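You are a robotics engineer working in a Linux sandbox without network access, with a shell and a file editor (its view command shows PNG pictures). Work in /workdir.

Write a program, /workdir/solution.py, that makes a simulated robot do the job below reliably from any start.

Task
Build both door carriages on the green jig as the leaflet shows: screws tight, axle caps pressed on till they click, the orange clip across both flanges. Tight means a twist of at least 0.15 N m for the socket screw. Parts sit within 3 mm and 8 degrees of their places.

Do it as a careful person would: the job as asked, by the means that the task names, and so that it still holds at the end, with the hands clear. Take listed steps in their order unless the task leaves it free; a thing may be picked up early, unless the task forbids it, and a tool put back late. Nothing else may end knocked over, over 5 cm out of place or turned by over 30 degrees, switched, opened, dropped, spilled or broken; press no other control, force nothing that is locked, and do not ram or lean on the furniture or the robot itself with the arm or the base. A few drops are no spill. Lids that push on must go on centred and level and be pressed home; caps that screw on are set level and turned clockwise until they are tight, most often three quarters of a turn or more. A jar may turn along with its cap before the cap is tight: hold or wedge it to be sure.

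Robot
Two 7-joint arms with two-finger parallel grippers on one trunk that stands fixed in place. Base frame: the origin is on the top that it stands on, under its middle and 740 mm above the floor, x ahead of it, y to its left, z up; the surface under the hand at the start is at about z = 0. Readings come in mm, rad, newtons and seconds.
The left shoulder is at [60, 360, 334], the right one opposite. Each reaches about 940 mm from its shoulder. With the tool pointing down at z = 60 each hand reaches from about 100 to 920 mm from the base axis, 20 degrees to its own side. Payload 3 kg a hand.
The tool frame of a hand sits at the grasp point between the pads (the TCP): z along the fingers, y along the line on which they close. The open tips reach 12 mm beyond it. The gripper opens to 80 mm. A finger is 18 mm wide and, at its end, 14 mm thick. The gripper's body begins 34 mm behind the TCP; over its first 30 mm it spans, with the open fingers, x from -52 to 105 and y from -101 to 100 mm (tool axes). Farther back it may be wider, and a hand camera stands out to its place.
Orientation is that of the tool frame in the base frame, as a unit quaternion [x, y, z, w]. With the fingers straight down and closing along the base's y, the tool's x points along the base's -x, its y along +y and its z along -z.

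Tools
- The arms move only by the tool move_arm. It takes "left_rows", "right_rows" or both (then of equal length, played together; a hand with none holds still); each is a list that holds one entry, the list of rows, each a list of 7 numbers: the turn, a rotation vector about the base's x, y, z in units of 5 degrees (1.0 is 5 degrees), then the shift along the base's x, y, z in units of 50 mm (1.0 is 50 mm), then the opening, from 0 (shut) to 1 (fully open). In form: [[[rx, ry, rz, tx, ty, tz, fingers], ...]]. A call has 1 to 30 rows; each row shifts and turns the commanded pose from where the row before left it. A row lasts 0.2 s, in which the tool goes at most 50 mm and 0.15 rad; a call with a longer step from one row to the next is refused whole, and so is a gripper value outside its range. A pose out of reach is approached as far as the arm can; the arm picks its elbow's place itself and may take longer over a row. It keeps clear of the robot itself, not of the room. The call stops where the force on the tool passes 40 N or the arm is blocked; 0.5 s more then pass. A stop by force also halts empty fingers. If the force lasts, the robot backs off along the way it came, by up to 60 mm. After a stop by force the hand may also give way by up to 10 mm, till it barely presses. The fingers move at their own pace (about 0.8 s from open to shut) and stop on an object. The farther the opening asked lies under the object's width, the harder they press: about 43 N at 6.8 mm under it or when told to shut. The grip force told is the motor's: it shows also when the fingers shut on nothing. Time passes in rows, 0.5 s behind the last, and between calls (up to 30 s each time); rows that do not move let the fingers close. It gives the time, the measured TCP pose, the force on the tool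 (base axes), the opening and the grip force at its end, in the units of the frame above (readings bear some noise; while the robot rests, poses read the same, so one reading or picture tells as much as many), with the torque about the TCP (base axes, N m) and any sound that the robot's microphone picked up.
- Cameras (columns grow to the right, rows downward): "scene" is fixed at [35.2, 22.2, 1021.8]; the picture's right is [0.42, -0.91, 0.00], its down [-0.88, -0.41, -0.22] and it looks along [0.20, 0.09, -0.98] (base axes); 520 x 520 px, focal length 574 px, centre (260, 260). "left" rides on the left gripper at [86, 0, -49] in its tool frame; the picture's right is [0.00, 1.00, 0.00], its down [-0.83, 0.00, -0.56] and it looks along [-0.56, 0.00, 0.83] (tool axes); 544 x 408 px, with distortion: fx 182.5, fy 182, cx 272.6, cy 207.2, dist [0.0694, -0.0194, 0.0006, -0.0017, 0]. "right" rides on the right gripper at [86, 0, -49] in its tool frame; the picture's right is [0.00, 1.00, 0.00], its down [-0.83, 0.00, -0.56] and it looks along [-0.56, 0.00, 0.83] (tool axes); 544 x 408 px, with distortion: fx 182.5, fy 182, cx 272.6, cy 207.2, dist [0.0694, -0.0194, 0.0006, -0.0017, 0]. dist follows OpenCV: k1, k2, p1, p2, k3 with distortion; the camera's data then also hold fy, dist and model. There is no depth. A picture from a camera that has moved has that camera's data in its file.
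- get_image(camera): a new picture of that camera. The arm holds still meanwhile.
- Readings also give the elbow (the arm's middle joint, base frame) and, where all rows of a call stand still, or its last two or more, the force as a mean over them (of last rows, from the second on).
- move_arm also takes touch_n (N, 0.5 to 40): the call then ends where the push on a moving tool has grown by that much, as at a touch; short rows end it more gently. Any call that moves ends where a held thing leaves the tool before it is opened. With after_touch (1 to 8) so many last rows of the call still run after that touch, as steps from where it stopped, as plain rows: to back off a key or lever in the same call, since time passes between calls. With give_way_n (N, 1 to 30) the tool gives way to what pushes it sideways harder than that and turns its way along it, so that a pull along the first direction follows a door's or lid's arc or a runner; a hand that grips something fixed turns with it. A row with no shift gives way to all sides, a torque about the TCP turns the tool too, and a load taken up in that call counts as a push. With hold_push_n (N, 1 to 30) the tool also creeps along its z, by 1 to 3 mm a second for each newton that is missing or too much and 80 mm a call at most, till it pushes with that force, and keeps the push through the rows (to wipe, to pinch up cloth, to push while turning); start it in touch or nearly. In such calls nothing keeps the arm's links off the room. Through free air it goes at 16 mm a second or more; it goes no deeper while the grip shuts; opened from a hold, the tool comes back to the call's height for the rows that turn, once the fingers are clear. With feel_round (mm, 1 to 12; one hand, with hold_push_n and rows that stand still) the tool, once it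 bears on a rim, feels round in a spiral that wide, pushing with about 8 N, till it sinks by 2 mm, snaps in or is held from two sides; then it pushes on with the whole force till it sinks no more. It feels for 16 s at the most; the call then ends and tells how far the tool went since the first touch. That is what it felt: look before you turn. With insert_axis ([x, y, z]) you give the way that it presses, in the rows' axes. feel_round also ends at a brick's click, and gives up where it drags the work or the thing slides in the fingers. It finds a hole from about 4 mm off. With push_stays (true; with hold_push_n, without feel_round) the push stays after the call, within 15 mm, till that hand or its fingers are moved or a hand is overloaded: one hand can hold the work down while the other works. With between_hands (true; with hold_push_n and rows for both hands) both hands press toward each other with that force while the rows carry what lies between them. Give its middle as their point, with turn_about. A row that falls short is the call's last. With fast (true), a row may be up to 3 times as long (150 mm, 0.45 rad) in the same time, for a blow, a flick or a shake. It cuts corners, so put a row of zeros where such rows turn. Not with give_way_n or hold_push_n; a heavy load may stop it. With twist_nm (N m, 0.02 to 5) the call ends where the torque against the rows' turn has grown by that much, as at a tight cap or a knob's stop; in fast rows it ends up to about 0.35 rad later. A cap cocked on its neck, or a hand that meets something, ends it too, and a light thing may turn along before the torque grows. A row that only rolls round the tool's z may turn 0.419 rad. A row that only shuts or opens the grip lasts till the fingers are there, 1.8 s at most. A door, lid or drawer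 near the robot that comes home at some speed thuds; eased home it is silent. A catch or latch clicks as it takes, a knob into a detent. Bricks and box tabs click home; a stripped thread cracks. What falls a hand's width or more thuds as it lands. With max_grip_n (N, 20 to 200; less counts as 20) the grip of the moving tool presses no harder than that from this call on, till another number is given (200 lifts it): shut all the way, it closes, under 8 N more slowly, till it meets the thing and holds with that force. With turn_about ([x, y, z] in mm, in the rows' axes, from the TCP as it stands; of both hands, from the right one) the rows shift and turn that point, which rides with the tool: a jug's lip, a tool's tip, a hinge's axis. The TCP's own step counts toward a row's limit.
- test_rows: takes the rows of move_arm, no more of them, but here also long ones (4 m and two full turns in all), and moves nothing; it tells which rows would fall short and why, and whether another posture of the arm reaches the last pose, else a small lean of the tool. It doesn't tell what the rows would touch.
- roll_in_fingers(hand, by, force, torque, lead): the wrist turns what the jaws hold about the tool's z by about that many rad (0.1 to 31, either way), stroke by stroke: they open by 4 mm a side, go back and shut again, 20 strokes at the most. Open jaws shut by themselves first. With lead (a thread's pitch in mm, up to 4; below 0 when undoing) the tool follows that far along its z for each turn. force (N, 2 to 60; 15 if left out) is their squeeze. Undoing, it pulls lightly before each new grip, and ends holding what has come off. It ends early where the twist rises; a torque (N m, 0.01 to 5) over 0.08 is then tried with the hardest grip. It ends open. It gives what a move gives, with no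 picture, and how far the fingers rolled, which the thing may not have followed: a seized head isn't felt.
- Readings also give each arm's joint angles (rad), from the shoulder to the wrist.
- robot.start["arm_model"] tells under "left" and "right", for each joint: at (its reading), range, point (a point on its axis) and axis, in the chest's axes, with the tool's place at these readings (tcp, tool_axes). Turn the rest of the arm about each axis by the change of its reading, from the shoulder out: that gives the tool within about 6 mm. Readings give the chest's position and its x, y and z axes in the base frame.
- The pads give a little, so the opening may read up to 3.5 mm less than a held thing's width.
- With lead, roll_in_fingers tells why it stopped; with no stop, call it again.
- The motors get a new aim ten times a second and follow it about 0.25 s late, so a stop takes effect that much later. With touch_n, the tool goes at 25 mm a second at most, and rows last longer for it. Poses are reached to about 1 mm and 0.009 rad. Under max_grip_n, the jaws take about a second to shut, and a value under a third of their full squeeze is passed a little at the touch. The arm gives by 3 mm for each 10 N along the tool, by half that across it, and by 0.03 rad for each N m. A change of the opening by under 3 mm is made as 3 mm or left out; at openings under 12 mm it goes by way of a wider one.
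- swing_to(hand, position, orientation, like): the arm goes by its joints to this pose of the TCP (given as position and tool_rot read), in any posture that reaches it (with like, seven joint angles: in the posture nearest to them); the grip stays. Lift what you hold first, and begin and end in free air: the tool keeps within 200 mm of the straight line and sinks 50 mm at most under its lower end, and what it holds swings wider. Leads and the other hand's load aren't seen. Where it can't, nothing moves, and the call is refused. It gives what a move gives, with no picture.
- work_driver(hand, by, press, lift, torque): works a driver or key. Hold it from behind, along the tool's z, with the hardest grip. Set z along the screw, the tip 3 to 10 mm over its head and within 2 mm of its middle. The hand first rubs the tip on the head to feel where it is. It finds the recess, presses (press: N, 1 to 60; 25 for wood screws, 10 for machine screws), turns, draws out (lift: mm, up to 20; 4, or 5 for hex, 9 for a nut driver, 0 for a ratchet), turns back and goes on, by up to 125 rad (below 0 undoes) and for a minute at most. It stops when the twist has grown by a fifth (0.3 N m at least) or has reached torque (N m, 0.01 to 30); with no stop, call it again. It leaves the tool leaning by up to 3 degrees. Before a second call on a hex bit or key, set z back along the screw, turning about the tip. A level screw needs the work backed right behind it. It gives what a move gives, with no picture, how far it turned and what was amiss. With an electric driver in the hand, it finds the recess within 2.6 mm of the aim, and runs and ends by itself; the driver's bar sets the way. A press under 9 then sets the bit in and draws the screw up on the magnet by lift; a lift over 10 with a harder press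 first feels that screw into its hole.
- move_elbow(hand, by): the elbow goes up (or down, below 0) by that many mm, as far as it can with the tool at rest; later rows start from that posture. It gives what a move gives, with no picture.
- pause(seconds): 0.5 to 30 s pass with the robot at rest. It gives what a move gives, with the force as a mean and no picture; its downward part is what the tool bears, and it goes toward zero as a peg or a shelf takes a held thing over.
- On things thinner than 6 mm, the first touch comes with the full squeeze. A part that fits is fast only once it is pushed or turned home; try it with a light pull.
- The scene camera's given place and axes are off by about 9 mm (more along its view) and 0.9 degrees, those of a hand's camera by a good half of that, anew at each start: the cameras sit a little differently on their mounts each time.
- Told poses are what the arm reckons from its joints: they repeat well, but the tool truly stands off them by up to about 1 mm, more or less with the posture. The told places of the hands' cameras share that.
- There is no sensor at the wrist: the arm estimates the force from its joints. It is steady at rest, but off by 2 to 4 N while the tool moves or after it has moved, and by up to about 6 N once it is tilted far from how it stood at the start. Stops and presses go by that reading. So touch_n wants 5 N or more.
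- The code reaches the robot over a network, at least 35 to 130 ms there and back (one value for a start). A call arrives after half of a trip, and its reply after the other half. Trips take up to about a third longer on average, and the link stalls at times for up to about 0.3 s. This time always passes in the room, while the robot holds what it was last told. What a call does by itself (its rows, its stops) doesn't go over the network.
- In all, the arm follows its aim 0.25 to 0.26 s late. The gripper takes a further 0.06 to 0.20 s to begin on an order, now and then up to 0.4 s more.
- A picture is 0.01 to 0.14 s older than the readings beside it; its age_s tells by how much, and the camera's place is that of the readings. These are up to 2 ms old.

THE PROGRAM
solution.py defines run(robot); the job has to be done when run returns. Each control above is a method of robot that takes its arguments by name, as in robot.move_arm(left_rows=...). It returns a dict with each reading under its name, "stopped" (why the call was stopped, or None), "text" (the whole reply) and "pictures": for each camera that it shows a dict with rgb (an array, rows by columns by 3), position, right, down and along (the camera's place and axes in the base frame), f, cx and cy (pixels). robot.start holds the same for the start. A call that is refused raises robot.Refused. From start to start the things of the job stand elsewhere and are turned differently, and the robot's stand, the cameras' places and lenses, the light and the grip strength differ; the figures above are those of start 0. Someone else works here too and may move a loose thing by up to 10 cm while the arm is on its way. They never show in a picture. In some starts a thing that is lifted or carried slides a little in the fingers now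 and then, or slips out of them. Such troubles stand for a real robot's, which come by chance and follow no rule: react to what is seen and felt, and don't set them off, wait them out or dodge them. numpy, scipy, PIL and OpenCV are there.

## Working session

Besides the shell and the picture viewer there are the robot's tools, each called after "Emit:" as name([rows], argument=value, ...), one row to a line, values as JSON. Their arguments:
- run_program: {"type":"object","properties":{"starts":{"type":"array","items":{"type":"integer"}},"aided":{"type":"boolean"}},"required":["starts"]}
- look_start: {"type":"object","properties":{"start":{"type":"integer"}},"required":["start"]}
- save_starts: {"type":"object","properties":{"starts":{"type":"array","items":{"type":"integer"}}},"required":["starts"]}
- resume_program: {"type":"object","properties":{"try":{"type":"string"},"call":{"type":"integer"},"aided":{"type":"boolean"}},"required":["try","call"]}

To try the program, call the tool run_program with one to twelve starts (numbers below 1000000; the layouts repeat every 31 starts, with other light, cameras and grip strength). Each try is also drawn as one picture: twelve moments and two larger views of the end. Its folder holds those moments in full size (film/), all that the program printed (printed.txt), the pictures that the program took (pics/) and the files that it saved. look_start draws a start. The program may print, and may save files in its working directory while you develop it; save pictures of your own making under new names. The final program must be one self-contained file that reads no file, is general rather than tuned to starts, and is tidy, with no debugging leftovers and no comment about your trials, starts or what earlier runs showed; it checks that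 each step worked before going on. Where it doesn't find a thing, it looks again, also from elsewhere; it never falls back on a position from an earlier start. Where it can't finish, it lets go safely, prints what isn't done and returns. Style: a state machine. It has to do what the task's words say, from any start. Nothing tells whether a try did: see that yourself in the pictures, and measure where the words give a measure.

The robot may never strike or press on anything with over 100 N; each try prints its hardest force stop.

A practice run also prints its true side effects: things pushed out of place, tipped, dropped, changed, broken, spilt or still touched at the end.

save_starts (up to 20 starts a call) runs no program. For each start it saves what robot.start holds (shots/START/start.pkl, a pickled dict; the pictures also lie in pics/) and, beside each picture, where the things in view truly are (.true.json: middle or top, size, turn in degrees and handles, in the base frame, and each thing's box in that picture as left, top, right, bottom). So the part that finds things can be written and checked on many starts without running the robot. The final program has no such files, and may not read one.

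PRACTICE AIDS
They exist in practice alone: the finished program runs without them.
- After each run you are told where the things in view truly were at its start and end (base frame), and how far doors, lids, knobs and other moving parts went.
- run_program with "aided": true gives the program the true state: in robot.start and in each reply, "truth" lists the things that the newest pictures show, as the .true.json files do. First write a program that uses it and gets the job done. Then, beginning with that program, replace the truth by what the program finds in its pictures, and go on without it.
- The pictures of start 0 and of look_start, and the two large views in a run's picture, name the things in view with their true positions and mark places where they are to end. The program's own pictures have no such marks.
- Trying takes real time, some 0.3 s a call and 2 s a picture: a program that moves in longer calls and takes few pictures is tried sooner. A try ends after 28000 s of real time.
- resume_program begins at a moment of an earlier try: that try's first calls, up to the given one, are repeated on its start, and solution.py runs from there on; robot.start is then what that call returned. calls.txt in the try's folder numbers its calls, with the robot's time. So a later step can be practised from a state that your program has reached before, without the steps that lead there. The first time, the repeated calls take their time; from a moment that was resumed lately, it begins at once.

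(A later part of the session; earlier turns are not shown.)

View /workdir/tmp/a.png

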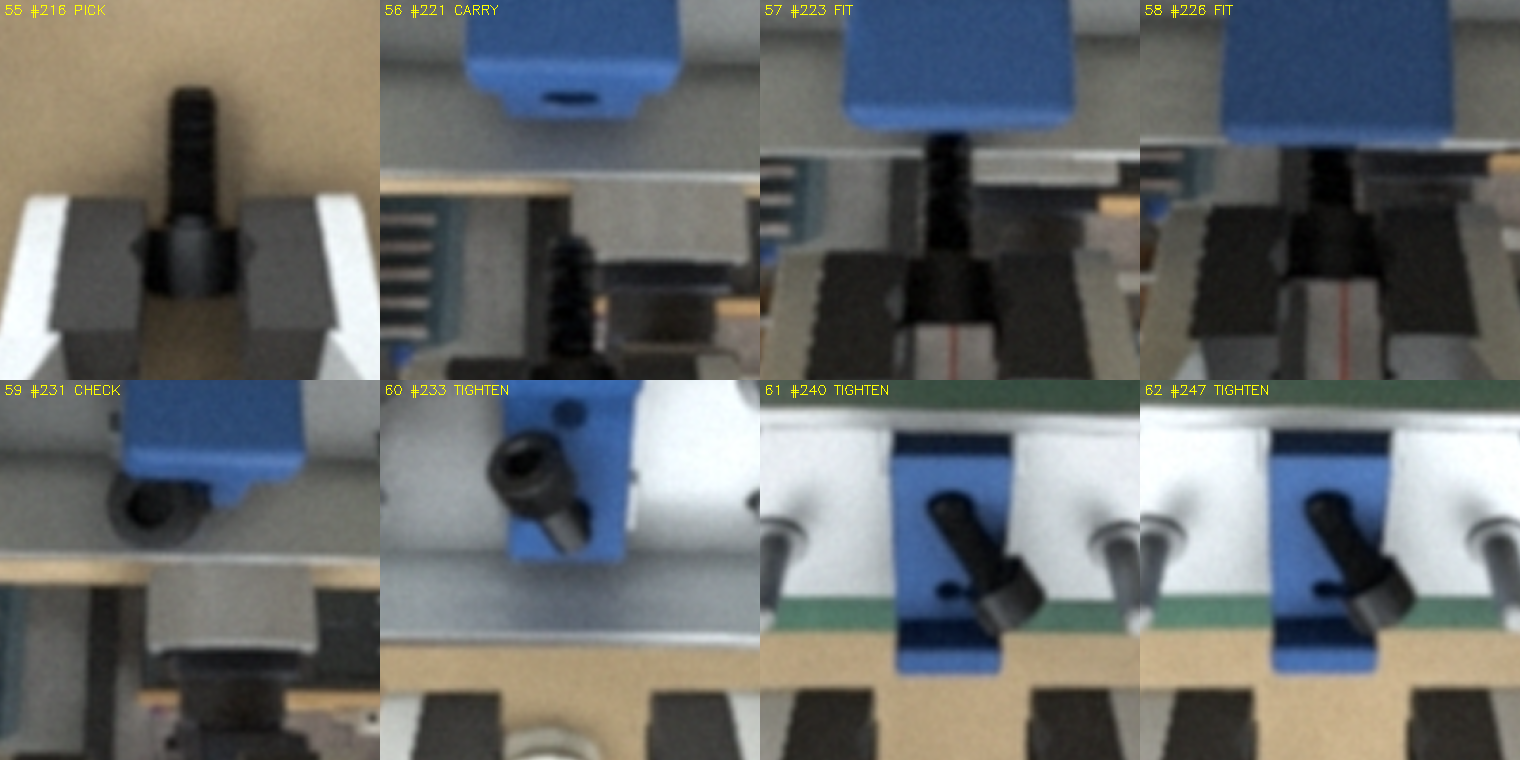

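```bash
cd /workdir; cat src/55_room.py src/70_plan.py
```

```text
# ------------------------------------------------------------------------------------------------ room

FAR = 30.0                      # clearances are worked out up to this distance
UNSEEN = Kind('unseen things', [Box((-100, -900, 0), (900, 900, 108))])
UNSEEN_LEAFLET = Kind('unseen leaflet', [Box((0, -700, -300), (400, 700, 310))])


class Room:
    """What is known of the things around the robot, and how much room they leave to an arm."""

    def __init__(self):
        self.arms, self.working = [], None
        self.body = [Thing(POST, frame()), Thing(MAST, frame(-12, 0, 103, pitch=-10.5))]
        self.fixtures = [Thing(UNSEEN, frame()), Thing(UNSEEN_LEAFLET, frame(470) @ LEAN)]
        self.jig = None
        self.loose = []                         # parts that lie about
        self.fitted = []                        # parts that are in their places on the jig
        self.traces = []                        # spots near which a part went missing
        self.mirages = []                       # what was taken for a part and turned out to be none

    @property
    def things(self):
        return self.fixtures + self.loose + self.fitted + ([self.jig] if self.jig else [])

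    @property
    def obstacles(self):
        return self.things + self.body + [arm.foot for arm in self.arms]

    def learn_fixtures(self, views):
        """Finds the jig, the leaflet and the key in its holder; tells whether they were all there."""
        jig, key = find_fixture(JIG, views), find_fixture(KEY, views)
        leaflet = find_leaflet(views)
        if jig is None or leaflet is None:
            return False
        for camera in {view.camera for view in views}:
            own = [view for view in views if view.camera is camera]
            camera.shift = camera.shift + (jig.pose - fit_edges(jig, own, ON_TOP, rough=(3,))[0])[:3, 3] * [1, 1, 0]
        for view in views:
            view.remount()
        if jig.pose[0, 1] < 0:
            jig.pose = jig.pose @ frame(yaw=180)            # the side for the flanges is marked toward the robot
        self.jig, upright = jig, leaflet.pose @ inverse(LEAN)
        self.fixtures = [leaflet, Thing(STAND, upright), Thing(WALL, frame(upright[0, 3])), Thing(TABS, jig.pose)]
        if key is None:
            return False
        near = sorted(views, key=lambda view: norm(view.eye - key.middle))[:6]
        fits = [fit_edges(Thing(HOLDER, key.pose @ frame(yaw=yaw)), near, ON_TOP / 2, [key], fine=(5, 3, 2, 1.5))
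                for yaw in (0, 180)]
        self.fixtures += [key, Thing(HOLDER, max(fits, key=lambda fit: fit[1])[0])]
        return True

    def ground(self, view, pixel):
        """Height of the top that a thing seen at this pixel lies on."""
        for thing in self.things:
            if thing.kind in (JIG, BRACKET, BLOCK, CLIP, WHEEL, HOLDER) and thing not in self.fitted:
                base = thing.kind.solids[-1 if thing.kind is WHEEL else 0]
                top = carry(thing.pose, base.corners)[:, 2].max()
                spot = view.land(pixel, top + 5)[0] - 5 * UP
                if base.distance(carry(inverse(thing.pose), spot)) < 1.5:
                    return top
        return 0.0

    def usable(self, view, parts):
        """Mask of the pixels that show neither the robot nor the fixtures nor these parts."""
        hidden = cover(view, self.fixtures + self.body + parts + [arm.foot for arm in self.arms], 2)
        for ball in view.others:
            points = ball[:3] + ball[3] * ROUND
            if view.depth(points).min() > 10:
                view.paint(hidden, points)
        return view.open & (1 - hidden)

    def observe(self, view):
        """Brings the list of loose parts up to date with a picture; gives the parts that it shows."""
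        strays = [thing for thing in self.loose if thing.astray is not None]
        usable, shown = self.usable(view, self.fitted + strays), []
        for kind in PARTS:
            known = [thing for thing in self.loose if thing.kind is kind and thing not in strays]
            solid = [thing for thing in self.things if thing.kind is not kind]
            ground = self.ground if kind is SCREW else self.table_or_jig
            sightings = [seen for seen in spot_things(view, kind, usable, ground, solid)
                         if seen.sound and not (kind is SCREW and beyond_table(view, seen.thing))]
            for seen in sorted(sightings, key=lambda seen: -seen.score):
                same = min(known, key=lambda thing: norm(thing.middle - seen.thing.middle), default=None)
                apart = np.inf if same is None else norm(same.middle - seen.thing.middle)
                if apart > max(0.7 * kind.radius, 24 * (kind is SCREW)) + 3:
                    self.suspect(seen.thing)
                    shown.append(seen.thing)
                    continue
                if seen.thing.doubt < 1.2 * same.doubt or apart > 2 + 2 * seen.thing.doubt:
                    period = kind.period or (360 if kind is SCREW else 1)
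                    alike = [seen.thing.pose @ frame(yaw=yaw) for yaw in range(0, 360, period)]
                    same.pose, same.doubt = min(alike, key=lambda pose: gap(pose, same.pose)[1]), seen.thing.doubt
                known.remove(same)
                shown.append(same)
            for thing in known:
                if self.is_gone(thing, view, usable):
                    self.loose.remove(thing)
                    self.traces.append(thing.middle)
            if kind is BRACKET:
                steel = cover(view, [thing for thing in shown if thing.kind is kind])
                usable &= 1 - steel * (view.colour('black') < 0.2)
        return shown

    def suspect(self, thing):
        """Notes something that may be a part, for a closer look."""
        known = any(other.kind is thing.kind and norm(other.middle - thing.middle) < 20 for other in self.mirages)
        if not known and thing.middle[0] > -20:
            thing.checked = False
            self.loose.append(thing)

    def find_clue(self, view, kind):
        """Notes the largest patch of a kind's colour that no known thing accounts for."""
        _, colour, usable = self.sight(view, kind)
        count = len(self.loose)
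        patches = blobs(cv2.morphologyEx(np.uint8(colour > 0.5) & usable, cv2.MORPH_OPEN, np.ones((3, 3))))
        for pixels in sorted(patches, key=len, reverse=True):
            spot = blob_spot(view, kind, pixels, self.table_or_jig, 0.22)
            if spot is not None and len(self.loose) == count:
                thing = Thing(kind, shifted(kind.rest, spot - carry(kind.rest, kind.middle)), np.inf)
                if not beyond_table(view, thing):
                    self.suspect(thing)

    def sight(self, view, kind):
        """The view, its fit to the colour of a kind, and the pixels in which a lost part of that kind would show."""
        colour, parts = view.colour(kind.colour), self.loose + self.fitted
        alike = [part for part in parts if part.kind is kind or (kind, part.kind) == (BRACKET, WHEEL)]
        usable = self.usable(view, alike)
        if kind is WHEEL:                       # it is a little yellower than the steel, where there is no glare
            usable &= view.smooth.min(2) < 235
            steel = cover(view, [part for part in parts if part.kind is BRACKET]) & usable & (colour > 0.5)
            if steel.sum() > 200:
                warmth = view.hues.sum(0)
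                colour = colour * ramp(warmth - np.median(warmth[steel > 0]), 0.03, 0.075)
        solid = binary_fill_holes(cv2.morphologyEx(np.uint8(colour > 0.5), cv2.MORPH_OPEN, np.ones((3, 3))))
        return view, np.maximum(colour, solid & (colour <= 0.5)), usable

    def refit(self, thing, view, play, rough=(), axes=np.eye(3)):
        """The thing's pose in a close view, and how well the view bears out its edges and its colour."""
        held = [Thing(arm.load.kind, view.tool @ arm.load.pose) for arm in self.arms if arm.load]
        blockers = [other for other in self.things + held if gap(other.pose, thing.pose)[0] > 0.01]
        pose, support = fit_edges(thing, [view], play, blockers, axes, rough)
        thing = Thing(thing.kind, pose)
        return Sighting(thing, *rate(view, thing, view.open), support, filling(view, thing, blockers))

    def is_taken(self, thing):
        """Whether something else is known to fill the place where this thing seems to be."""
        return any((other.distance(thing.skin) + other.kind.margin < -2).mean() > 0.35 for other in self.things)

    def table_or_jig(self, view, pixel):
        top = self.jig.kind.solids[0]
        on_jig = top.distance(carry(inverse(self.jig.pose), view.land(pixel, top.high[2] + 6)[0] - 6 * UP)) < 0.1
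        return top.high[2] if on_jig else 0.0

    def is_gone(self, thing, view, usable):
        """Whether the view looks well at the thing's place and does not show it there."""
        if norm(thing.middle - view.eye) > 330 or not view.shows(thing.middle[None])[0]:
            return False
        others = [other for other in self.loose if other is not thing and other.hides(thing.middle[None], view.eye)[0]]
        outline, shown = rate(view, thing, usable)
        return not others and shown > 0.7 and outline < (0.4 if norm(thing.middle - view.eye) < 200 else 0.1)

    def harm(self, points, kind):
        """A cost for carrying a part over each point: it is hard to get back from among things or off the work."""
        below = points * [1, 1, 0]
        things = np.min([thing.distance(below + 4 * UP) for thing in self.things], 0)
        work = np.min([thing.distance(below + 24 * UP) for thing in self.fitted], 0, initial=FAR)
        return 3 * (things < kind.radius + 8) + 8 * (work < 10)

    @staticmethod
    def hand_balls(opening, load):
        """Fingers, carried part and gripper in the tool frame, swollen by the room that each of them needs."""
        finger = FINGER + [0, opening / 2, 0]
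        small = [finger, finger * [1, -1, 1]] + ([] if load is None else [load.skin[::len(load.kind.skin) // 70 + 1]])
        small = np.vstack(small)
        return np.c_[small, np.full(len(small), 1.0)], PALM + [0, 0, 0, 3]

    def clearance(self, arm, joints, opening, load=None, skip=(), slack=0.0):
        """For each posture, the room left around the arm in mm; below 0 it is too close to something.

        An arm that is not the one at work is judged as if the other arm had been parked for it.
        The margin that it keeps from its own links and from the arms' feet is less by the slack.
        """
        poses, limbs = arm.chain.limbs(joints)
        small, palm = self.hand_balls(opening, load)
        hand = np.vstack([small, palm])
        centres = np.concatenate([carry(poses, hand[:, :3]), limbs[:, :, :3]], 1)
        radii = np.r_[hand[:, 3], limbs[0, :, 3] + 5]
        big = slice(len(small), None)
        room = np.full(centres.shape[:2], FAR)
        room[:, big] = np.minimum(centres[:, big, 2] - radii[big], FAR)
        room[:, :len(small)][centres[:, :len(small), 2] < -0.5] = -FAR
        for thing in self.obstacles:
            if thing in skip:
                continue
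            reach = thing.kind.radius + thing.kind.margin + radii + FAR
            near = ((centres - thing.middle) ** 2).sum(-1) < reach ** 2
            if thing is arm.foot:
                near[:, len(hand):len(hand) + 16] = False
            if near.any():
                left = thing.distance(centres[near]) - np.broadcast_to(radii, near.shape)[near]
                if thing.kind is FOOT:
                    left += slack - 8 * (thing is not arm.foot)
                room[near] = np.minimum(room[near], left)
        least = room.min(1)
        palms = slice(len(small), len(hand))
        apart = norm(centres[:, palms, None] - limbs[:, None, :9, :3]) - radii[palms, None] - limbs[0, :9, 3]
        least = np.minimum(least, apart.min((1, 2)) - 16 + slack)
        for other in self.arms:
            if other is not arm:
                balls = other.balls(other.parking if other is self.working else other.joints)
                balls = balls[norm(balls[:, None, :3] - centres[:, -30::2].reshape(-1, 3)).min(1) < 330]
                if len(balls):
                    apart = norm(centres[:, big, None] - balls[:, :3]) - radii[big, None] - balls[:, 3]
                    least = np.minimum(least, apart.min((1, 2)) - 15)
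        return least


def beyond_table(view, thing):
    """Whether what looks like a thing on the table has the grey floor around it."""
    around = thing.middle + (thing.kind.radius + 10) * ROUND[ROUND[:, 2] == 0]
    floor = view.sample(np.maximum(view.colour('grey'), view.colour('black')), around)[view.shows(around)]
    return thing.middle[2] < 10 and floor.sum() > 0.55 * len(floor)


def find_fixture(kind, views):
    """The one thing of its kind that stands on the table, fitted to all views."""
    sightings = [seen for view in views for seen in spot_things(view, kind, view.open, lambda *_: 0.0)]
    best = sorted(sightings, key=lambda seen: -seen.score * seen.shown)[:3]
    fits = [fit_edges(seen.thing, views, ON_TOP, rough=(6, 3)) for seen in best if seen.outline > 0.6]
    return Thing(kind, max(fits, key=lambda fit: fit[1])[0]) if fits else None


def find_leaflet(views):
    """The leaflet, from where its paper ends at the bottom and at the sides."""
    across, up = np.linspace(-190, 190, 16), np.linspace(30, 130, 4)
    inside = carry(LEAN, [(0, y, 14) for y in across] + [(0, 196 * side, z) for z in up for side in BOTH])
    outside = np.vstack([[(-14, y, 0) for y in across], carry(LEAN, [(0, 224 * side, z) for z in up for side in BOTH])])
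    places = np.array([(x, y, 0) for x in range(440, 660, 8) for y in range(-340, 400, 12)], float)
    votes = np.zeros(len(places))
    for view in views:
        if view.eye[0] > 250 and view.pose[0, 2] > 0.1:
            image = (2 * view.colour('paper') - 1) * view.open
            for points, sign in ((inside, 1), (outside, -1)):
                samples = view.sample(image, (places[:, None] + points).reshape(-1, 3))
                votes += sign * samples.reshape(len(places), -1).sum(1)
    if votes.max() < 40:
        return None
    start = Thing(LEAFLET, frame(*places[votes.argmax()]) @ LEAN)
    near = [view for view in views if norm(view.eye - start.pose[:3, 3]) < 480]
    return Thing(LEAFLET, fit_edges(start, near, ON_TOP * 2, rough=(14, 8, 4), fine=())[0])

# -------------------------------------------------------------------------------------------- planning

@dataclass(eq=False)
class Place:
    """Where one part belongs: at its anchors, which are points on the places that carry it."""
    name: str
    kind: Kind
    anchors: list
    entry: float = 0.0                          # how far above its seat the part first meets what carries it
    drop: float = 0.0                           # how far above its seat it is let go
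    push: float = 7.0                           # the force with which it is lowered
< truncated lines 264-500 >
...th + spare + more, 13),
                          cost + 2.5 * (spare < 10) + 4 * abs(swivel)) for local, held, width, more, cost in ways]
            for size in {(grip.width, grip.opening) for grip in grips if grip.opening <= 80}:
                found += self.sift([grip for grip in grips if (grip.width, grip.opening) == size], skip, swivel)
        if thing.astray is not None:
            for grip in found:
                grip.cost += landing(grip.load)[0]
        elif len(manner.skews) > 1:
            for other in self.neighbours(thing, 0.4 * thing.kind.radius, skip):
                least = min(other.distance(thing.skin).min(), 1) - 0.5
                found = [grip for grip in found if other.distance(carry(grip.pose, grip.load.skin)).min() > least]
        return sorted(found, key=lambda grip: grip.cost)

    def sift(self, grips, skip=(), swivel=0.0):
        """Those of some grips, all of one arm and one size, that have room."""
        arm, thing, opening, manner = grips[0].arm, grips[0].thing, grips[0].opening, grips[0].manner
        slack = manner.slack
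        poses = thing.ground @ np.array([grip.local for grip in grips])
        low, room = self.free(arm, poses, opening, None, skip, None, swivel, slack)
        good = np.flatnonzero((room >= manner.least) & (self.failures(backed_off(poses, manner.rise)) < 2))
        if not len(good):
            return []
        hovers = backed_off(poses[good], manner.rise)
        high, above = self.free(arm, hovers, opening, None, skip, low[good], swivel, slack)
        on_the_way = self.room.clearance(arm, 0.7 * low[good] + 0.3 * high, opening, None, skip, slack)
        others = [self.room.clearance(arm, low[good], width, None, [thing, *skip], slack)
                  for width in np.linspace(grips[0].width, opening, 2 + int(opening - grips[0].width) // 30)]
        costs = self.effort(arm, high, hovers) + 0.6 * np.maximum(7 - np.min(others, 0), 0)
        for index, posture, cost in zip(good, high, costs):
            grips[index].posture, grips[index].cost = posture, grips[index].cost + cost
        return [grips[index] for index in good[np.min([above - 2, on_the_way, *others], 0) >= manner.least]]

    def ways_to_shove(self, thing):
        """For each shove that leaves a part more in the open the tool pose over the ground, a cost, and the shift."""
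        others, ground, skin = self.neighbours(thing, 150), thing.ground, thing.skin
        faces = [heading(other.pose) + turn for other in self.neighbours(thing, 15) if other.kind.period
                 for turn in range(0, 360, 90)]
        fingers = np.vstack([FINGER, FINGER * [1, -1, 1]])
        for angle in [*range(0, 360, 15), *faces]:
            way = frame(yaw=angle)[:3, 0]
            rooms = [min((other.distance(skin + way * step).min() for other in others), default=FAR)
                     for step in np.linspace(0, SHOVE, 7)]
            if min(rooms) < min(rooms[0] - 1, 3) or rooms[-1] < min(rooms[0] + 8, FAR):
                continue
            gain = min(rooms[-1], 50) / 4 - max(BACK - (thing.middle + SHOVE * way)[0], 0) / 5
            slants = [0] + [slant for face in faces if 2 < abs(slant := (face - angle + 180) % 360 - 180) < 25]
            for slant, yaw, tilt, lift in itertools.product(slants, range(0, 360, 90), CRAMPED.tilts, CRAMPED.lifts):
                pose = tool_frame(0, 0, ground[2, 3] + lowest(tilt) + lift, angle + slant + yaw, tilt)
                tips, front = carry(pose, fingers), frame(yaw=angle + slant)[:3, 0]
                tips, edge = (tips[tips[:, 2] < top] for top in (skin[:, 2].max() + 3, ground[2, 3] + lift + 5))
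                start = (thing.middle - edge.mean(0)) * [1, 1, 0]
                start += ((skin @ front).min() - ((tips + start) @ front).max() - 3) * front
                wedging = max(pose[:3, 2] @ way, 0)             # tips that point ahead may ride up on the part
                cost = 22 + (abs(tilt) + abs(slant)) / 5 + 1.5 * lift + 30 * wedging - gain
                for aside in (0, 4, -4, 7.5, -7.5):
                    local = inverse(ground) @ shifted(pose, start + aside * np.cross(UP, front))
                    yield local, cost + abs(aside), (SHOVE + 3) * way

    def shoves(self, thing):
        """The ways to push a part into the open with the shut fingers that touch nothing else."""
        ways, found = list(self.ways_to_shove(thing)), []
        for arm in self.room.arms if ways else []:
            grips = [Grip(arm, thing, CRAMPED, local, LEVEL, 0, 0, cost, shove) for local, cost, shove in ways]
            for grip in sorted(self.sift(grips), key=lambda grip: grip.cost)[:150]:
                poses = np.array([shifted(grip.pose, grip.shove * share) for share in (0.25, 0.5, 0.75, 1)])
                poses = np.array([*poses, backed_off(poses[-1], 20)])
                room = self.free(arm, poses, 0, None, [thing], [grip.posture] * len(poses), slack=CRAMPED.slack)[1]
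                if room.min() >= CRAMPED.least:
                    found.append(grip)
        return found

    def last_resort(self, thing):
        """The best cramped grip or shove that the robot can reach, or None."""
        grips, fallback = self.grips(thing, CRAMPED) + self.grips(thing, SWEEPING) + self.shoves(thing), None
        for grip in sorted(grips, key=lambda grip: grip.cost)[:150]:
            reach = grip.arm.reach(grip.hover, grip.pose)
            if reach == 2 or fallback and grip.cost > fallback.cost + 4:
                return grip if reach == 2 else fallback
            fallback = fallback or (grip if reach else None)
        return fallback

    def seating(self, arm, load, width, place, least=0.0):
        """The best pose for the tool with the part on its seat: cost, turn of the part, and posture above it."""
        turns = np.arange(0, 360, load.kind.period or 15)
        if not load.kind.period:
            turns = turns - heading(inverse(load.pose) @ frame(yaw=90)) + 90
        poses = np.array([place.seat @ frame(yaw=turn) @ inverse(load.pose) for turn in turns])
        low, room = self.free(arm, shifted(poses, (place.drop + 3.5 * (load.kind is SCREW)) * UP), loosened(width))
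        hovers = shifted(poses, place.hover * UP)
        high, above = self.free(arm, hovers, width, load, seeds=low)
        across = np.abs(poses[:, :3, 1] @ place.seat[:3, 1])
        askew = {WHEEL: 1 - across, CAP: 1 - across, SCREW: across}.get(load.kind, 0)
        costs = 0.4 * self.effort(arm, high, hovers) + 3 * askew
        costs += 0.2 * np.maximum(10 - above, 0) - 3 * np.minimum(room, 0)
        costs[np.minimum(room, above) < least] = np.inf
        best = np.argmin(costs)
        return costs[best], turns[best], high[best]

    def direct(self, thing, place):
        """The best grip in which the part can go straight to its place, or None."""
        if thing.astray is not None:
            return None
        best, seatings = None, {}
        for grip in self.grips(thing, FITTING_SCREW if thing.kind is SCREW else FITTING):
            if best and grip.cost > best.cost:
                break
            load = grip.load
            key = grip.arm, np.round(load.pose[:3, 0 if load.kind.period else 2:], 1).tobytes()
            if key not in seatings:
                seatings[key] = self.seating(grip.arm, load, grip.width, place)[0]
            grip.cost += seatings[key]
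            if grip.cost < (best.cost if best else np.inf):
                best = grip
        return best

    def fetch(self, parts, place):
        """The best grip on one of the parts, and whether that part can go straight to the place in it."""
        best = cheapest(self.direct(part, place) for part in parts)
        if best and best.cost < STAGE_COST:
            return best, True
        plain = cheapest(grip for part in parts for grip in self.grips(part, PLAIN))
        if best and (not plain or best.cost < plain.cost + STAGE_COST):
            return best, True
        for way_out in self.clear_way, self.last_resort, self.thin_out:
            plain = plain or cheapest(map(way_out, parts))
        return plain, False

    def will_be_stranded(self, thing, places):
        """Whether the parts that go on before it would leave no room to take this one."""
        room, now = self.room, (self.room.fitted, self.room.loose)
        before = places[:max(k for k, place in enumerate(places) if place.kind is thing.kind)]
        room.fitted = [Thing(place.kind, place.pose) for place in before]
        used = {place.kind for place in before}
        room.loose = [other for other in room.loose if other is thing or other.kind not in used]
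        stranded = not self.grips(thing, FITTING) and not self.grips(thing, PLAIN)
        room.fitted, room.loose = now
        return stranded

    def wrench(self, screw):
        """Arm, tool pose and posture above it, for turning the screw with the finger tips."""
        options = []
        for arm, flip in itertools.product(self.room.arms, (90, -90)):
            pose = tool_frame(*screw[:2, 3], screw[2, 3] + 30.5, heading(screw) + flip)
            poses = np.array([pose @ frame(z=-up, yaw=turn) for up in (35, 0) for turn in (0, -STROKE / 2, STROKE / 2)])
            postures, fine = arm.chain.solve(poses)
            postures, fine = arm.chain.solve(poses, postures[[0] * len(poses)])
            if fine.all():
                tight = np.maximum(6 - self.room.clearance(arm, postures[:3], 19), 0).max()
                options.append((self.effort(arm, postures[:1], poses[:1])[0] + tight, arm, pose, postures[0]))
        if not options:
            raise Trouble('the screw is out of reach')
        return min(options, key=lambda option: option[0])[1:]

    def thumb(self, top):
        """Arm, tool pose and posture above it, for pressing on a level top with the tips of the shut fingers."""
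        poses = np.array([tool_frame(*top[:2, 3], top[2, 3] + TIP, heading(top) + yaw) for yaw in range(0, 360, 45)])
        options = []
        for arm in self.room.arms:
            postures, room = self.free(arm, shifted(poses, 35 * UP), 13)
            room = np.minimum(room, self.free(arm, shifted(poses, 2 * UP), 0, seeds=postures)[1])
            costs = self.effort(arm, postures, poses)
            options += [(costs[index], arm, poses[index], postures[index]) for index in np.flatnonzero(room >= 0)]
        if not options:
            raise Trouble('the cap is out of reach')
        return min(options, key=lambda option: option[0])[1:]

    def clear_way(self, thing):
        """A grip on a loose part without which the fingers could get at the thing, or None."""
        return next((grip for other in self.neighbours(thing, 45) if other in self.room.loose
                     and self.grips(thing, PLAIN, [other]) for grip in self.grips(other, PLAIN)), None)

    def thin_out(self, thing):
        """A grip on the nearest of the loose parts around the thing that can be taken, or None."""
        others = sorted(self.neighbours(thing, 55), key=lambda other: other.distance(thing.skin).min())
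        return next((grip for other in others if other in self.room.loose for grip in self.grips(other, PLAIN)), None)

    def open_spots(self, arm, kind):
        """Some spots of bare table, the handiest first."""
        here, jig = arm.pose[:3, 3], self.room.jig.middle
        spots = np.array([(x, y, 6) for x in range(130, 540, 20) for y in jig[1] + np.arange(-340, 341, 20)])
        spots = spots[np.abs(spots[:, 1]) < 430]
        room = np.min([thing.distance(spots) for thing in self.room.obstacles], 0) - kind.radius
        costs = norm(spots - here) / 200 + norm(spots - jig) / 150 + np.maximum(55 - room, 0) / 10
        costs += np.maximum(2 * BACK - spots[:, 0], 0) / 60
        costs[room < 12] = np.inf
        while np.isfinite(costs.min()):
            spot = spots[np.argmin(costs)]
            costs[norm(spots - spot) < 50] = np.inf
            yield spot

    def lay_down(self, grip, place):
        """Tool pose, posture above it, and the part as it will lie, for laying it where it is well taken again."""
        arm, kind, load, fallback = grip.arm, grip.thing.kind, grip.arm.load, None
        _, turns, lie = (0, 0, kind.rest) if grip.thing.astray is None else landing(load)
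        lie = shifted(lie, -carry(lie, kind.middle) * [1, 1, 0])
        lie = shifted(lie, max(0.5 - carry(lie @ inverse(load.pose), FINGER)[:, 2].min(), 0) * UP)
        for spot in itertools.islice(self.open_spots(arm, kind), 14):
            poses = np.array([frame(*spot[:2], 0, yaw) @ lie @ inverse(load.pose) for yaw in range(0, 360, 30)])
            low, below = self.free(arm, shifted(poses, 3 * UP), loosened(grip.width) + 6, load)
            high, above = self.free(arm, backed_off(poses, 25), grip.width, load, seeds=low)
            efforts = self.effort(arm, high, poses) + 0.4 * np.maximum(8 - below, 0)
            for index in [index for index in np.argsort(efforts) if min(below[index], above[index]) >= 0.5][:4]:
                lying = settled(Thing(kind, poses[index] @ load.pose), right=not turns)
                fallback = fallback or (poses[index], high[index], lying)
                again = self.grips(lying, PLAIN)[:1] if turns else filter(None, [self.direct(lying, place)])
                if any(grip.cost < max(9, turns * TURN_COST) for grip in again):
                    return poses[index], high[index], lying
        if fallback is None:
            raise Trouble(f'no free spot for the {kind.name}')
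        return fallback

    def vantage(self, point, distance, unlike):
        """Arm, tool pose and posture for a clear look at a point, from other sides than the views unlike; or None."""
        turns = np.array([tool_frame(0, 0, 0, yaw, tilt) for yaw in range(0, 360, 30) for tilt in (15, 0, 32, -15, 50)])
        sights = turns[:, :3, :3] @ unit(np.array([-0.45, 0, 0.89]))
        solid = self.room.fixtures + self.room.body + [arm.foot for arm in self.room.arms]
        best = np.inf, None
        for farther, arm in itertools.product((0, 50, 110, 180), self.room.arms):
            if best[0] < farther / 8:
                break
            eyes = point - (distance + farther) * sights
            poses = shifted(turns, eyes - turns[:, :3, :3] @ EYE)
            postures, room = self.free(arm, poses, arm.opening, arm.load)
            costs = self.effort(arm, postures, poses) + 0.3 * np.maximum(15 - room, 0) + 4 * sights[:, 2] + 4
            for index in np.flatnonzero((room > 3) & (poses[:, 2, 3] > 42)):
                hidden = any(thing.hides(point[None] + 5 * UP, eyes[index])[0] for thing in solid)
                alike = sum(max(0.7 - norm(unit(view.eye - point) + sights[index]), 0) for view in unlike)
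                cost = costs[index] + farther / 8 + 12 * hidden + 30 * alike
                if cost < best[0]:
                    best = cost, (arm, poses[index], postures[index])
        return best[1]
```

```bash
cd /workdir; cat src/60_arm.py src/25_things.py src/10_head.py
```

```text
# ---------------------------------------------------------------------------------------------- motion

STILL = (0.0,) * 6
GIVE = 0.15                                     # how far the arm gives across the tool for each newton
LANES = np.arange(-6, 7) * 22.0                 # how far a carried part may pass beside the straight way
LEVELS = (20, 32, 44, 54, 62, 75, 95, 120, 150)             # how high it may pass over the table


class Blocked(Trouble):
    """The arm did not get where it was sent."""


class Bumped(Blocked):
    """The arm was stopped by something in its way."""


class Dropped(Trouble):
    """The part left the fingers."""


def cheapest_lanes(costs):
    """For each stage the lane of the cheapest way through a grid of costs, from the middle lane back to it."""
    count = costs.shape[1]
    change = np.abs(np.arange(count)[:, None] - np.arange(count))
    lengths = np.where(change <= 1, np.hypot(change, 1), 1e9)
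    totals, choices = np.where(np.arange(count) == count // 2, 0, np.inf), []
    for before, after in zip(costs, costs[1:]):
        options = totals + lengths * (before + after[:, None])
        totals, choices = options.min(1), [options.argmin(1), *choices]
    lanes = [count // 2]
    for choice in choices:
        lanes.insert(0, choice[lanes[0]])
    return lanes


class Link:
    """Calls the robot and keeps its latest readings."""

    def __init__(self, robot):
        self.robot, self.readings = robot, robot.start
        self.clicks = 0                         # how many have been heard so far

    def call(self, control, **arguments):
        try:
            reply = getattr(self.robot, control)(**arguments)
        except self.robot.Refused as refusal:
            raise Blocked(f'{control} was refused: {refusal}') from None
        heard = reply['text'].partition('heard:')[2]
        self.clicks += 'snap' in heard or 'click' in heard
        if control in ('move_arm', 'swing_to'):
            self.readings = reply
        return reply


class Arm:
    """Moves one arm: straight short moves, and travel along planned ways."""

    def __init__(self, link, room, side):
        start = link.robot.start
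        self.link, self.room, self.side = link, room, side
        self.sign = 1 if side == 'right' else -1
        self.chain = Chain(start['arm_model'][side], np.array(start['chest position']), self.sign)
        self.foot = Thing(FOOT, frame(*self.chain.shoulder[:2]))
        self.camera = Camera()
        self.order = float(np.clip(self.opening, 0, 80))       # the opening that the fingers are told to keep
        self.load = None                                       # the carried part, in the tool frame
        self.berth = tool_frame(*self.chain.shoulder[:2] + [185, -295 * self.sign], 270, -58 * self.sign)
        self.parking = self.chain.solve(self.berth[None])[0][0]
        room.arms.append(self)

    def reading(self, name):
        return np.array(self.link.readings[f'{self.side}_{name}'], float)

    @property
    def told(self):
        return rigid(self.reading('position'), Rotation.from_quat(self.reading('tool_rot')).as_matrix())

    @property
    def pose(self):
        return shifted(self.told @ self.camera.fingers, self.camera.lag + self.camera.shift)

    def as_told(self, pose):
        return shifted(pose, -self.camera.lag - self.camera.shift) @ inverse(self.camera.fingers)

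    @property
    def joints(self):
        return self.reading('joint angles')

    @property
    def opening(self):
        return float(self.reading('opening'))

    def look(self):
        picture = self.link.call('get_image', camera=self.side)['pictures'][self.side]
        others = np.vstack([arm.balls(arm.joints) for arm in self.room.arms if arm is not self])
        return View(self.camera, picture, self.told, self.opening, others)

    def balls(self, joints):
        pose, limbs = self.chain.limbs(joints[None])
        hand = np.array([(0, y, z, 48) for y in (-62, 0, 62) for z in (-30, -90)] + [(80, 0, -60, 35)]
                        + ball_row((0, 0, -140), (0, 0, -240), 55, 3), float)
        return np.vstack([limbs[0], np.c_[carry(pose[0], hand[:, :3]), hand[:, 3]]])

    def clearance(self, joints, opening=None, skip=()):
        return self.room.clearance(self, joints, self.opening if opening is None else opening, self.load, skip)

    def rows(self, steps):
        """The argument that gives this hand a row for each step (turn in rad, shift in mm)."""
        rows = [[*np.degrees(step[:3]) / 5, *step[3:] / 50, self.order / 80] for step in np.array(steps, float)]
        return {f'{self.side}_rows': [np.array(rows).tolist()]}

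    def steps(self, poses):
        stops = np.array([self.told, *map(self.as_told, poses)])
        return np.c_[turn_between(stops[:-1], stops[1:]), np.diff(stops[:, :3, 3], axis=0)]

    def play(self, steps, **options):
        """One call that makes the steps; gives the reason if it stopped."""
        reply = self.link.call('move_arm', **self.rows(steps), **options)
        self.check_load()
        return reply['stopped']

    def send(self, poses, rests=0, **options):
        """One call that leads the tool from where it is through the poses."""
        return self.play([*self.steps(poses), *[STILL] * rests], **options)

    def reach(self, *poses):
        """The robot's own verdict on the poses: 2 if it can go straight through them, 1 if it can get to the last."""
        verdict = self.link.call('test_rows', **self.rows(self.steps(poses)))['text']
        return ('fall short' not in verdict) + ('no clear posture' not in verdict)

    def check_load(self):
        if self.load and self.opening < 1.5:
            self.load = None
            self.room.traces.append(self.pose[:3, 3] * [1, 1, 0])
            raise Dropped('the part left the fingers')

    def move(self, poses, rests=0):
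        """Follows the poses through free air."""
        for first in range(0, len(poses), 28):
            batch = poses[first:first + 28]
            stopped = self.send(batch, rests if first + 28 >= len(poses) else 0)
            if not stopped and 4 < gap(self.pose, batch[-1])[0] < 12:
                stopped = self.send(between(self.pose, batch[-1], 12, 0.12), 1)
            distance, angle = gap(self.pose, batch[-1])
            if stopped:
                raise Bumped(stopped)
            if distance > 4 or angle > 3:
                raise Blocked(f'the {self.side} arm fell short')

    def line(self, goal, step=20.0, rests=0):
        self.move(between(self.pose, goal, step, 0.12), rests)

    def withdraw(self, by, step=14.0):
        """Draws the tool back from the work; if the usual way is barred, along the fingers or straight up."""
        start = self.pose
        for goal in backed_off(start, by), start @ frame(z=-by), shifted(start, by * UP):
            with suppress(Blocked):
                return self.line(goal, step, rests=1)
        raise Blocked(f'the {self.side} hand could not draw back')

    def settle(self, goal, step=20.0):
        """A straight move that is repeated until the tool stands well over the goal."""
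        for _ in range(3):
            self.line(goal, step, rests=1)
            if norm((self.pose - goal)[:2, 3]) < 0.45:
                return

    def feel(self, goal, force=7.0, step=4.0):
        """Goes toward the goal until something pushes back with that force, and leaves no push on it."""
        poses, way = between(self.pose, goal, step, 0.1), unit((goal - self.pose)[:3, 3])
        if not any(self.send(poses[first:first + 30], touch_n=force) for first in range(0, len(poses), 30)):
            lag = (goal - self.pose)[:3, 3] @ way
            if 1.5 < lag < 15:
                self.play([(0, 0, 0, *-lag * way)])

    def feel_round(self, reach, force):
        """Presses the part down on a rim and circles until it sinks in; leaves no sideways push on it."""
        self.play([STILL] * 3, hold_push_n=force, feel_round=reach, insert_axis=[0, 0, -1])
        sideways = self.reading('wrist_force')[:2]
        if norm(sideways) > 6:
            self.play([(0, 0, 0, *GIVE * sideways, 0)])

    def roll(self, degrees, **options):
        """Turns the tool about its own z, which is clockwise from above; tells whether it was stopped."""
        count = int(abs(degrees) // 20) + 1
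        return bool(self.play([[*self.told[:3, 2] * np.radians(degrees) / count, 0, 0, 0]] * count, **options))

    def grip(self, opening):
        self.order = float(np.clip(opening, 0, 80))
        if opening > 0:
            self.load = None
        self.play([STILL])

    def swing(self, pose, posture):
        """Goes to a near pose by the joints, which puts the elbow right; close to things it rises for that."""
        room = self.clearance(np.linspace(self.joints, posture, 9))
        rise = 30 * UP * (pose[2, 3] < 50 or room.min() < min(room[0], room[-1], 8) - 3)
        if rise.any():
            self.line(shifted(self.pose, rise))
        told = self.as_told(shifted(pose, rise))
        reply = self.link.call('swing_to', hand=self.side, position=told[:3, 3].tolist(), like=posture.tolist(),
                               orientation=Rotation.from_matrix(told[:3, :3]).as_quat().tolist())
        self.check_load()
        if reply['stopped']:
            raise Bumped(reply['stopped'])
        if rise.any():
            self.line(pose)

    def stretch(self, start, end, step):
        """Postures between two others, near enough together to be rows of one call."""
        poses = self.chain.forward(np.linspace(start, end, 13))[0]
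        most = max(norm(np.diff(poses[:, :3, 3], axis=0)).max() / step,
                   norm(turn_between(poses[:-1], poses[1:])).max() / 0.125, np.abs(end - start).max() / 12 / 0.2)
        return np.linspace(start, end, max(1, int(np.ceil(12 * most))) + 1)[1:]

    def detours(self, start, end):
        """Lists of postures to pass on the way, the plainest first."""
        yield []
        ends = np.array([start, end])
        poses = self.chain.forward(ends)[0]
        outward = unit((poses[:, :3, 3] - self.chain.shoulder) * [1, 1, 0])
        for height, out in ((25, 0), (60, 15), (110, 30), (110, -60), (190, 40), (190, -90)):
            raised, fine = self.chain.solve(shifted(poses, height * UP + out * outward), ends)
            if fine.any():
                yield list(raised[fine])
        random = np.random.default_rng(0)
        for count in range(150):
            vias = ends + random.normal(size=(2, 7)) * [0.35, 0.3, 0, 0.3, 0.3, 0.35, 0.6] - [0, 0.25, 0, 0, 0, 0, 0]
            vias = np.clip(vias, self.chain.low + 0.2, self.chain.high - [0.2, 0.2, 0.2, 0.06, 0.2, 0.2, 0.2])
            yield [vias.mean(0)] if count % 3 == 0 else list(vias)

    def lattice(self, goal, end):
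        """Tool poses, by stage and lane, that would rest the carried part on the table on its way to the goal."""
        start, middle = self.pose, self.load.middle
        sweep = self.chain.forward(np.linspace(self.joints, end, 12))[0]
        yaw = np.diff(np.unwrap(np.arctan2(sweep[:, 1, 1], sweep[:, 0, 1]))).sum()
        lean = turn_between(start, frame(yaw=-np.degrees(yaw)) @ goal)
        way = (carry(goal, middle) - carry(start, middle)) * [1, 1, 0]
        shares = np.linspace(0, 1, int(max(norm(way) / 22, abs(yaw) / 0.24, norm(lean) / 0.12)) + 3)[:, None]
        spins = Rotation.from_rotvec(shares * yaw * UP) * Rotation.from_rotvec(shares * lean)
        turns = spins.as_matrix() @ start[:3, :3]
        places = carry(start, middle) + shares * way - turns @ middle
        places[:, 2] = -(turns[:, 2] @ self.load.skin.T).min(1)
        poses = np.array([[rigid(place + lane * np.cross(UP, unit(way)), turn) for lane in LANES]
                          for place, turn in zip(places, turns)])
        return poses, np.repeat((self.joints + shares * (end - self.joints))[:, None], len(LANES), 1)

    def low_way(self, goal, end, opening):
        """Postures that carry a part level, low and mostly over bare table, where a slip does least harm; or None."""
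        poses, seeds = self.lattice(goal, end)
        middles = carry(poses.reshape(-1, 4, 4), self.load.middle[None]).reshape(*poses.shape[:2], 3)
        harm = self.room.harm(middles, self.load.kind)
        costs, heights, pending = np.full(harm.shape, np.inf), np.zeros(harm.shape), np.ones(harm.shape, bool)
        for level in LEVELS:
            if pending.any():
                raised = shifted(poses[pending], level * UP)
                postures, fine = self.chain.solve(raised, seeds[pending], seeds[pending, 2])
                room = np.where(fine, self.clearance(postures, opening), -FAR)
                cost = 1 + (level / 40) ** 2 + harm[pending] + np.maximum(11 - room, 0) ** 2
                cost += 40 * np.maximum(postures[:, 3] - self.chain.high[3] + 0.15, 0)
                heights[pending] = np.where(cost < costs[pending], level, heights[pending])
                costs[pending] = np.minimum(cost, costs[pending])
                pending[pending] = room < 11
        lanes = cheapest_lanes(costs)
        stops, heights, seeds = (grid[np.arange(len(lanes)), lanes] for grid in (poses, heights, seeds))
        heights[[0, -1]] = np.maximum(heights[[0, -1]], [self.pose[2, 3], goal[2, 3]] - stops[[0, -1], 2, 3])
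        heights = maximum_filter1d(heights, 3)
        stops = [self.pose, *shifted(stops, heights[:, None] * UP), goal]
        legs = [between(a, b, 32, 0.125) for a, b in zip(stops, stops[1:])]
        seeds = np.repeat(np.vstack([seeds, end]), [len(leg) for leg in legs], 0)
        path, fine = self.chain.solve(np.concatenate(legs), seeds, seeds[:, 2])
        room = self.clearance(path, opening)
        smooth = np.abs(np.diff(np.vstack([self.joints, path]), axis=0)).max() < 0.4
        return path if fine.all() and smooth and room.min() >= min(room[0] - 1, room[-1] - 1, 4) else None

    def route(self, end, opening, step):
        """Postures that lead to the end posture and keep well clear of the room."""
        start, best = self.joints, (-np.inf, None)
        ends = self.clearance(np.array([start, end]), opening)
        for count, vias in enumerate(self.detours(start, end)):
            stops = [start, *vias, end]
            path = np.vstack([self.stretch(a, b, step) for a, b in zip(stops, stops[1:])])
            dense = np.vstack([path, (path + np.vstack([start, path[:-1]])) / 2])
            away = norm((dense[:, None] - [start, end]) * [1, 1, 0.5, 1, 0.4, 0.6, 0.3])
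            wanted = np.minimum(12, (np.minimum(ends, 12) - 1 + 30 * away).min(1))
            spare = (self.clearance(dense, opening) - wanted).min()
            if spare >= 0:
                return path
            best = max(best, (spare - 0.01 * len(path), path), key=lambda entry: entry[0])
            if count > 30 and best[0] > -7:
                break
        if best[0] < -9:
            raise Blocked(f'no clear way for the {self.side} arm')
        return best[1]

    def strays(self, postures, planned):
        """How far the elbow is from its planned place; huge where a joint is at its end."""
        elbows = self.chain.forward(np.vstack([postures, planned]))[1][:, 3]
        inside = ((postures > self.chain.low + 0.01) & (postures < self.chain.high - 0.01)).all(1)
        twisted = np.abs(postures - planned)[:, [2, 4]].max(1) > 1.1
        return np.where(inside & ~twisted, norm(elbows[:len(postures)] - elbows[len(postures):]), np.inf)

    def travel(self, goal, posture=None, opening=None):
        """Goes to the goal by a planned way, putting the elbow back wherever the robot would let it drift."""
        if posture is None:
            (posture,), (fine,) = self.chain.solve(goal[None])
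            if not fine:
                raise Blocked(f'out of reach of the {self.side} arm')
        if opening is not None:
            self.order = float(opening)
        width = max(self.opening, self.order)
        path = self.low_way(goal, posture, width) if self.load else None
        if path is None:
            path = self.route(posture, width, 26.0 if self.load else 42.0)
        poses = self.chain.forward(path)[0]
        poses[-1] = goal
        done = 0
        while done < len(path):
            postures = self.chain.track(self.joints, poses[done:])
            floor = np.minimum(self.clearance(path[done:], width), 5) - 2
            fine = (self.strays(postures, path[done:]) < 110) & (self.clearance(postures, width) >= floor)
            count = len(fine) if fine.all() else int(np.argmin(fine))
            self.move(poses[done:done + count], rests=int(fine.all()))
            done += count
            if done < len(path):
                self.swing(poses[done], path[done])
                done += 1
        try:
            if self.strays(self.joints[None], posture[None])[0] > 60:
                self.swing(goal, posture)
        except Bumped:
            raise
        except Blocked:
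            self.line(goal)                     # the posture that the rows led to is clear as well
        if abs(self.opening - self.order) > 3 and self.order > 0:
            self.grip(self.order)

    def park(self):
        if gap(self.pose, self.berth)[0] > 10:
            self.room.working = None
            self.travel(self.berth)

# ---------------------------------------------------------------------------------------------- things

BOTH = (-1, 1)
BRACKET = Kind('bracket', [Box((-56, -29.5, 0), (56, 33.5, 4)), Box((-56, -33.5, 0), (56, -29.5, 26)),
                           Cylinder(0, 15.5, 2.2, 4, 10)]
               + [Cylinder(37 * side, 15.5, 7, 4, 6) for side in BOTH]
               + [Cylinder(37 * side, 15.5, 4, 6, 25.3) for side in BOTH]
               + [Box((12.5 * side - 1, -18.5, 4), (12.5 * side + 1, -6.5, 8)) for side in BOTH],
               [(-40, -14.5, 3.3, 4), (40, -14.5, 3.3, 4), (0, -6.5, 4, 4)], 'grey')
BLOCK = Kind('block', [Box((-10.7, -25.1, 0.3), (10.7, 17.7, 13.7)), Box((-10.7, 17.7, 0.3), (10.7, 25.1, 21.7))],
             [(0, -13.5, 4.5, 14), (0, 8.5, 3, 14)], 'blue')
SCREW = Kind('screw', [Cylinder(0, 0, 3.5, 0, 18), Cylinder(0, 0, 6.4, 18, 26)], [], 'black', 0,
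             rest=frame(z=2.9, pitch=79))
WHEEL = Kind('wheel', [Cylinder(0, 0, 16.8, 0, 2.6), Cylinder(0, 0, 13, 2.6, 10), Cylinder(0, 0, 16.8, 10, 11.6)],
             [(0, 0, 8.5, 11.6), (0, 0, 3.9, 11.6)], 'grey', 0)
CAP = Kind('cap', [Cylinder(0, 0, 7.8, 0, 10.2)], [(0, 0, 6.6, 11.7)], 'red', 0,
           hollow=[Cylinder(0, 0, radius, 0, 0).rim(0)[0] for radius in (1.5, 6)])
CLIP = Kind('clip', [Box((-44.8, -6.8, 0), (44.8, 6.8, 17.7))], [], 'orange', 180,
            hollow=[[(x, y * side, 0) for x in range(-36, 37, 8) for side in BOTH] for y in (0.7, 4.8)])
PARTS = (BRACKET, BLOCK, CLIP, WHEEL, CAP, SCREW)

JIG = Kind('jig', [Box((-149.7, -52.2, 0), (149.7, 52.2, 17.6))]
           + [Cylinder(x, -13.5, 2.4, 17.6, 26.8) for x in (-115, -35, 35, 115)], [], 'green', 180)
TABS = Kind('jig tabs', [Box((150, -12, 0), (174, 12, 5)), Box((-174, -12, 0), (-150, 12, 5))])
KEY = Kind('key', [Box((-10.2, -35, 81.6), (10.2, 35, 100.6))], [], 'red', 180, margin=4)
HOLDER = Kind('key holder', [Box((-125, -35, 0), (25, 35, 32)), Cylinder(0, 0, 3, 32, 82)], [], 'wood', margin=1)
LEAFLET = Kind('leaflet', [Box((0, -210, 0), (4, 210, 297))], [], 'paper', margin=6)
LEAN = frame(pitch=27)
STAND = Kind('leaflet stand', [Box((5, -205, 0), (193, 205, 6)), Box((50, -190, 0), (150, 190, 100))], margin=3)
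WALL = Kind('back wall', [Box((195, -900, 0), (240, 900, 230))], margin=10)

POST = Kind('post', [Cylinder(0, 0, 50, 0, 90), Box((-125, -26, 88), (82, 26, 118))], margin=3)
MAST = Kind('mast', [Cylinder(0, 0, 25, 0, 950)], margin=14)
FOOT = Kind('arm base', [Cylinder(0, 0, 74, 0, 120), Box((-155, -96, 0), (-5, 96, 90)), Cylinder(0, 0, 60, 0, 300)],
            margin=22)
"""Builds two sliding-door carriages on the green jig with a two-armed robot.

A state machine surveys the table with the hand cameras and then works through the leaflet: brackets,
blocks, screws, wheels, caps, clip.  Each part is looked at, picked, measured in the fingers, fitted by
touch and checked.  Lengths are in mm, forces in N, and poses are 4 x 4 matrices in the base frame.
"""
import itertools
from collections import Counter
from contextlib import contextmanager, suppress
from dataclasses import dataclass, replace
from enum import Enum, auto
from functools import cached_property

import cv2
import numpy as np
from scipy.ndimage import binary_fill_holes, maximum_filter1d
from scipy.optimize import least_squares
from scipy.spatial.transform import Rotation

cv2.setNumThreads(1)

UP = np.array([0.0, 0.0, 1.0])
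LEVEL = np.eye(4)


class Trouble(Exception):
    """A step did not go as planned; the state machine looks again and retries."""


# ---------------------------------------------------------------------------------------------- frames

def frame(x=0.0, y=0.0, z=0.0, yaw=0.0, pitch=0.0, roll=0.0):
    """Pose from a position and angles in degrees about z, then the new y, then the new x."""
    a, b, c = np.radians([yaw, pitch, roll])
    ca, sa, cb, sb, cc, sc = np.cos(a), np.sin(a), np.cos(b), np.sin(b), np.cos(c), np.sin(c)
    return np.array([[ca * cb, ca * sb * sc - sa * cc, ca * sb * cc + sa * sc, x],
                     [sa * cb, sa * sb * sc + ca * cc, sa * sb * cc - ca * sc, y],
                     [-sb, cb * sc, cb * cc, z],
                     [0.0, 0.0, 0.0, 1.0]])


def tool_frame(x, y, z, yaw=0.0, tilt=0.0):
    """Tool pose with the fingers down; the camera looks toward yaw, and a positive tilt raises it."""
    return frame(x, y, z, yaw, 180.0 + tilt)


def rigid(position, rotation):
    pose = np.eye(4)
    pose[:3, :3], pose[:3, 3] = rotation, position
    return pose


def inverse(pose):
    return rigid(-pose[:3, :3].T @ pose[:3, 3], pose[:3, :3].T)


def carry(pose, points):
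    """Points given in the frame (or the stack of frames) pose, in the frame that pose is given in."""
    return np.asarray(points, float) @ np.swapaxes(pose[..., :3, :3], -1, -2) + (
        pose[:3, 3] if pose.ndim == 2 else pose[:, None, :3, 3])


def shifted(pose, by):
    moved = pose.copy()
    moved[..., :3, 3] += by
    return moved


def turn_between(start, goal):
    """Rotation vector, in base axes, that takes the one orientation to the other."""
    return Rotation.from_matrix(goal[..., :3, :3] @ np.swapaxes(start[..., :3, :3], -1, -2)).as_rotvec()


def gap(a, b):
    """Distance in mm and angle in degrees between two poses."""
    return norm(a[:3, 3] - b[:3, 3]), np.degrees(norm(turn_between(a, b)))


def between(start, goal, step, turn):
    """Poses on the straight way to goal, at most step mm and turn rad apart."""
    shift, spin = goal[:3, 3] - start[:3, 3], turn_between(start, goal)
    count = max(1, int(np.ceil(max(norm(shift) / step, norm(spin) / turn))))
    return [rigid(start[:3, 3] + shift * s, Rotation.from_rotvec(spin * s).as_matrix() @ start[:3, :3])
            for s in np.arange(1, count + 1) / count]


def heading(pose):
    return np.degrees(np.arctan2(pose[1, 0], pose[0, 0]))


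def norm(vectors):
    return np.linalg.norm(vectors, axis=-1)


def unit(vectors):
    return vectors / np.maximum(norm(vectors), 1e-9)[..., None]
```

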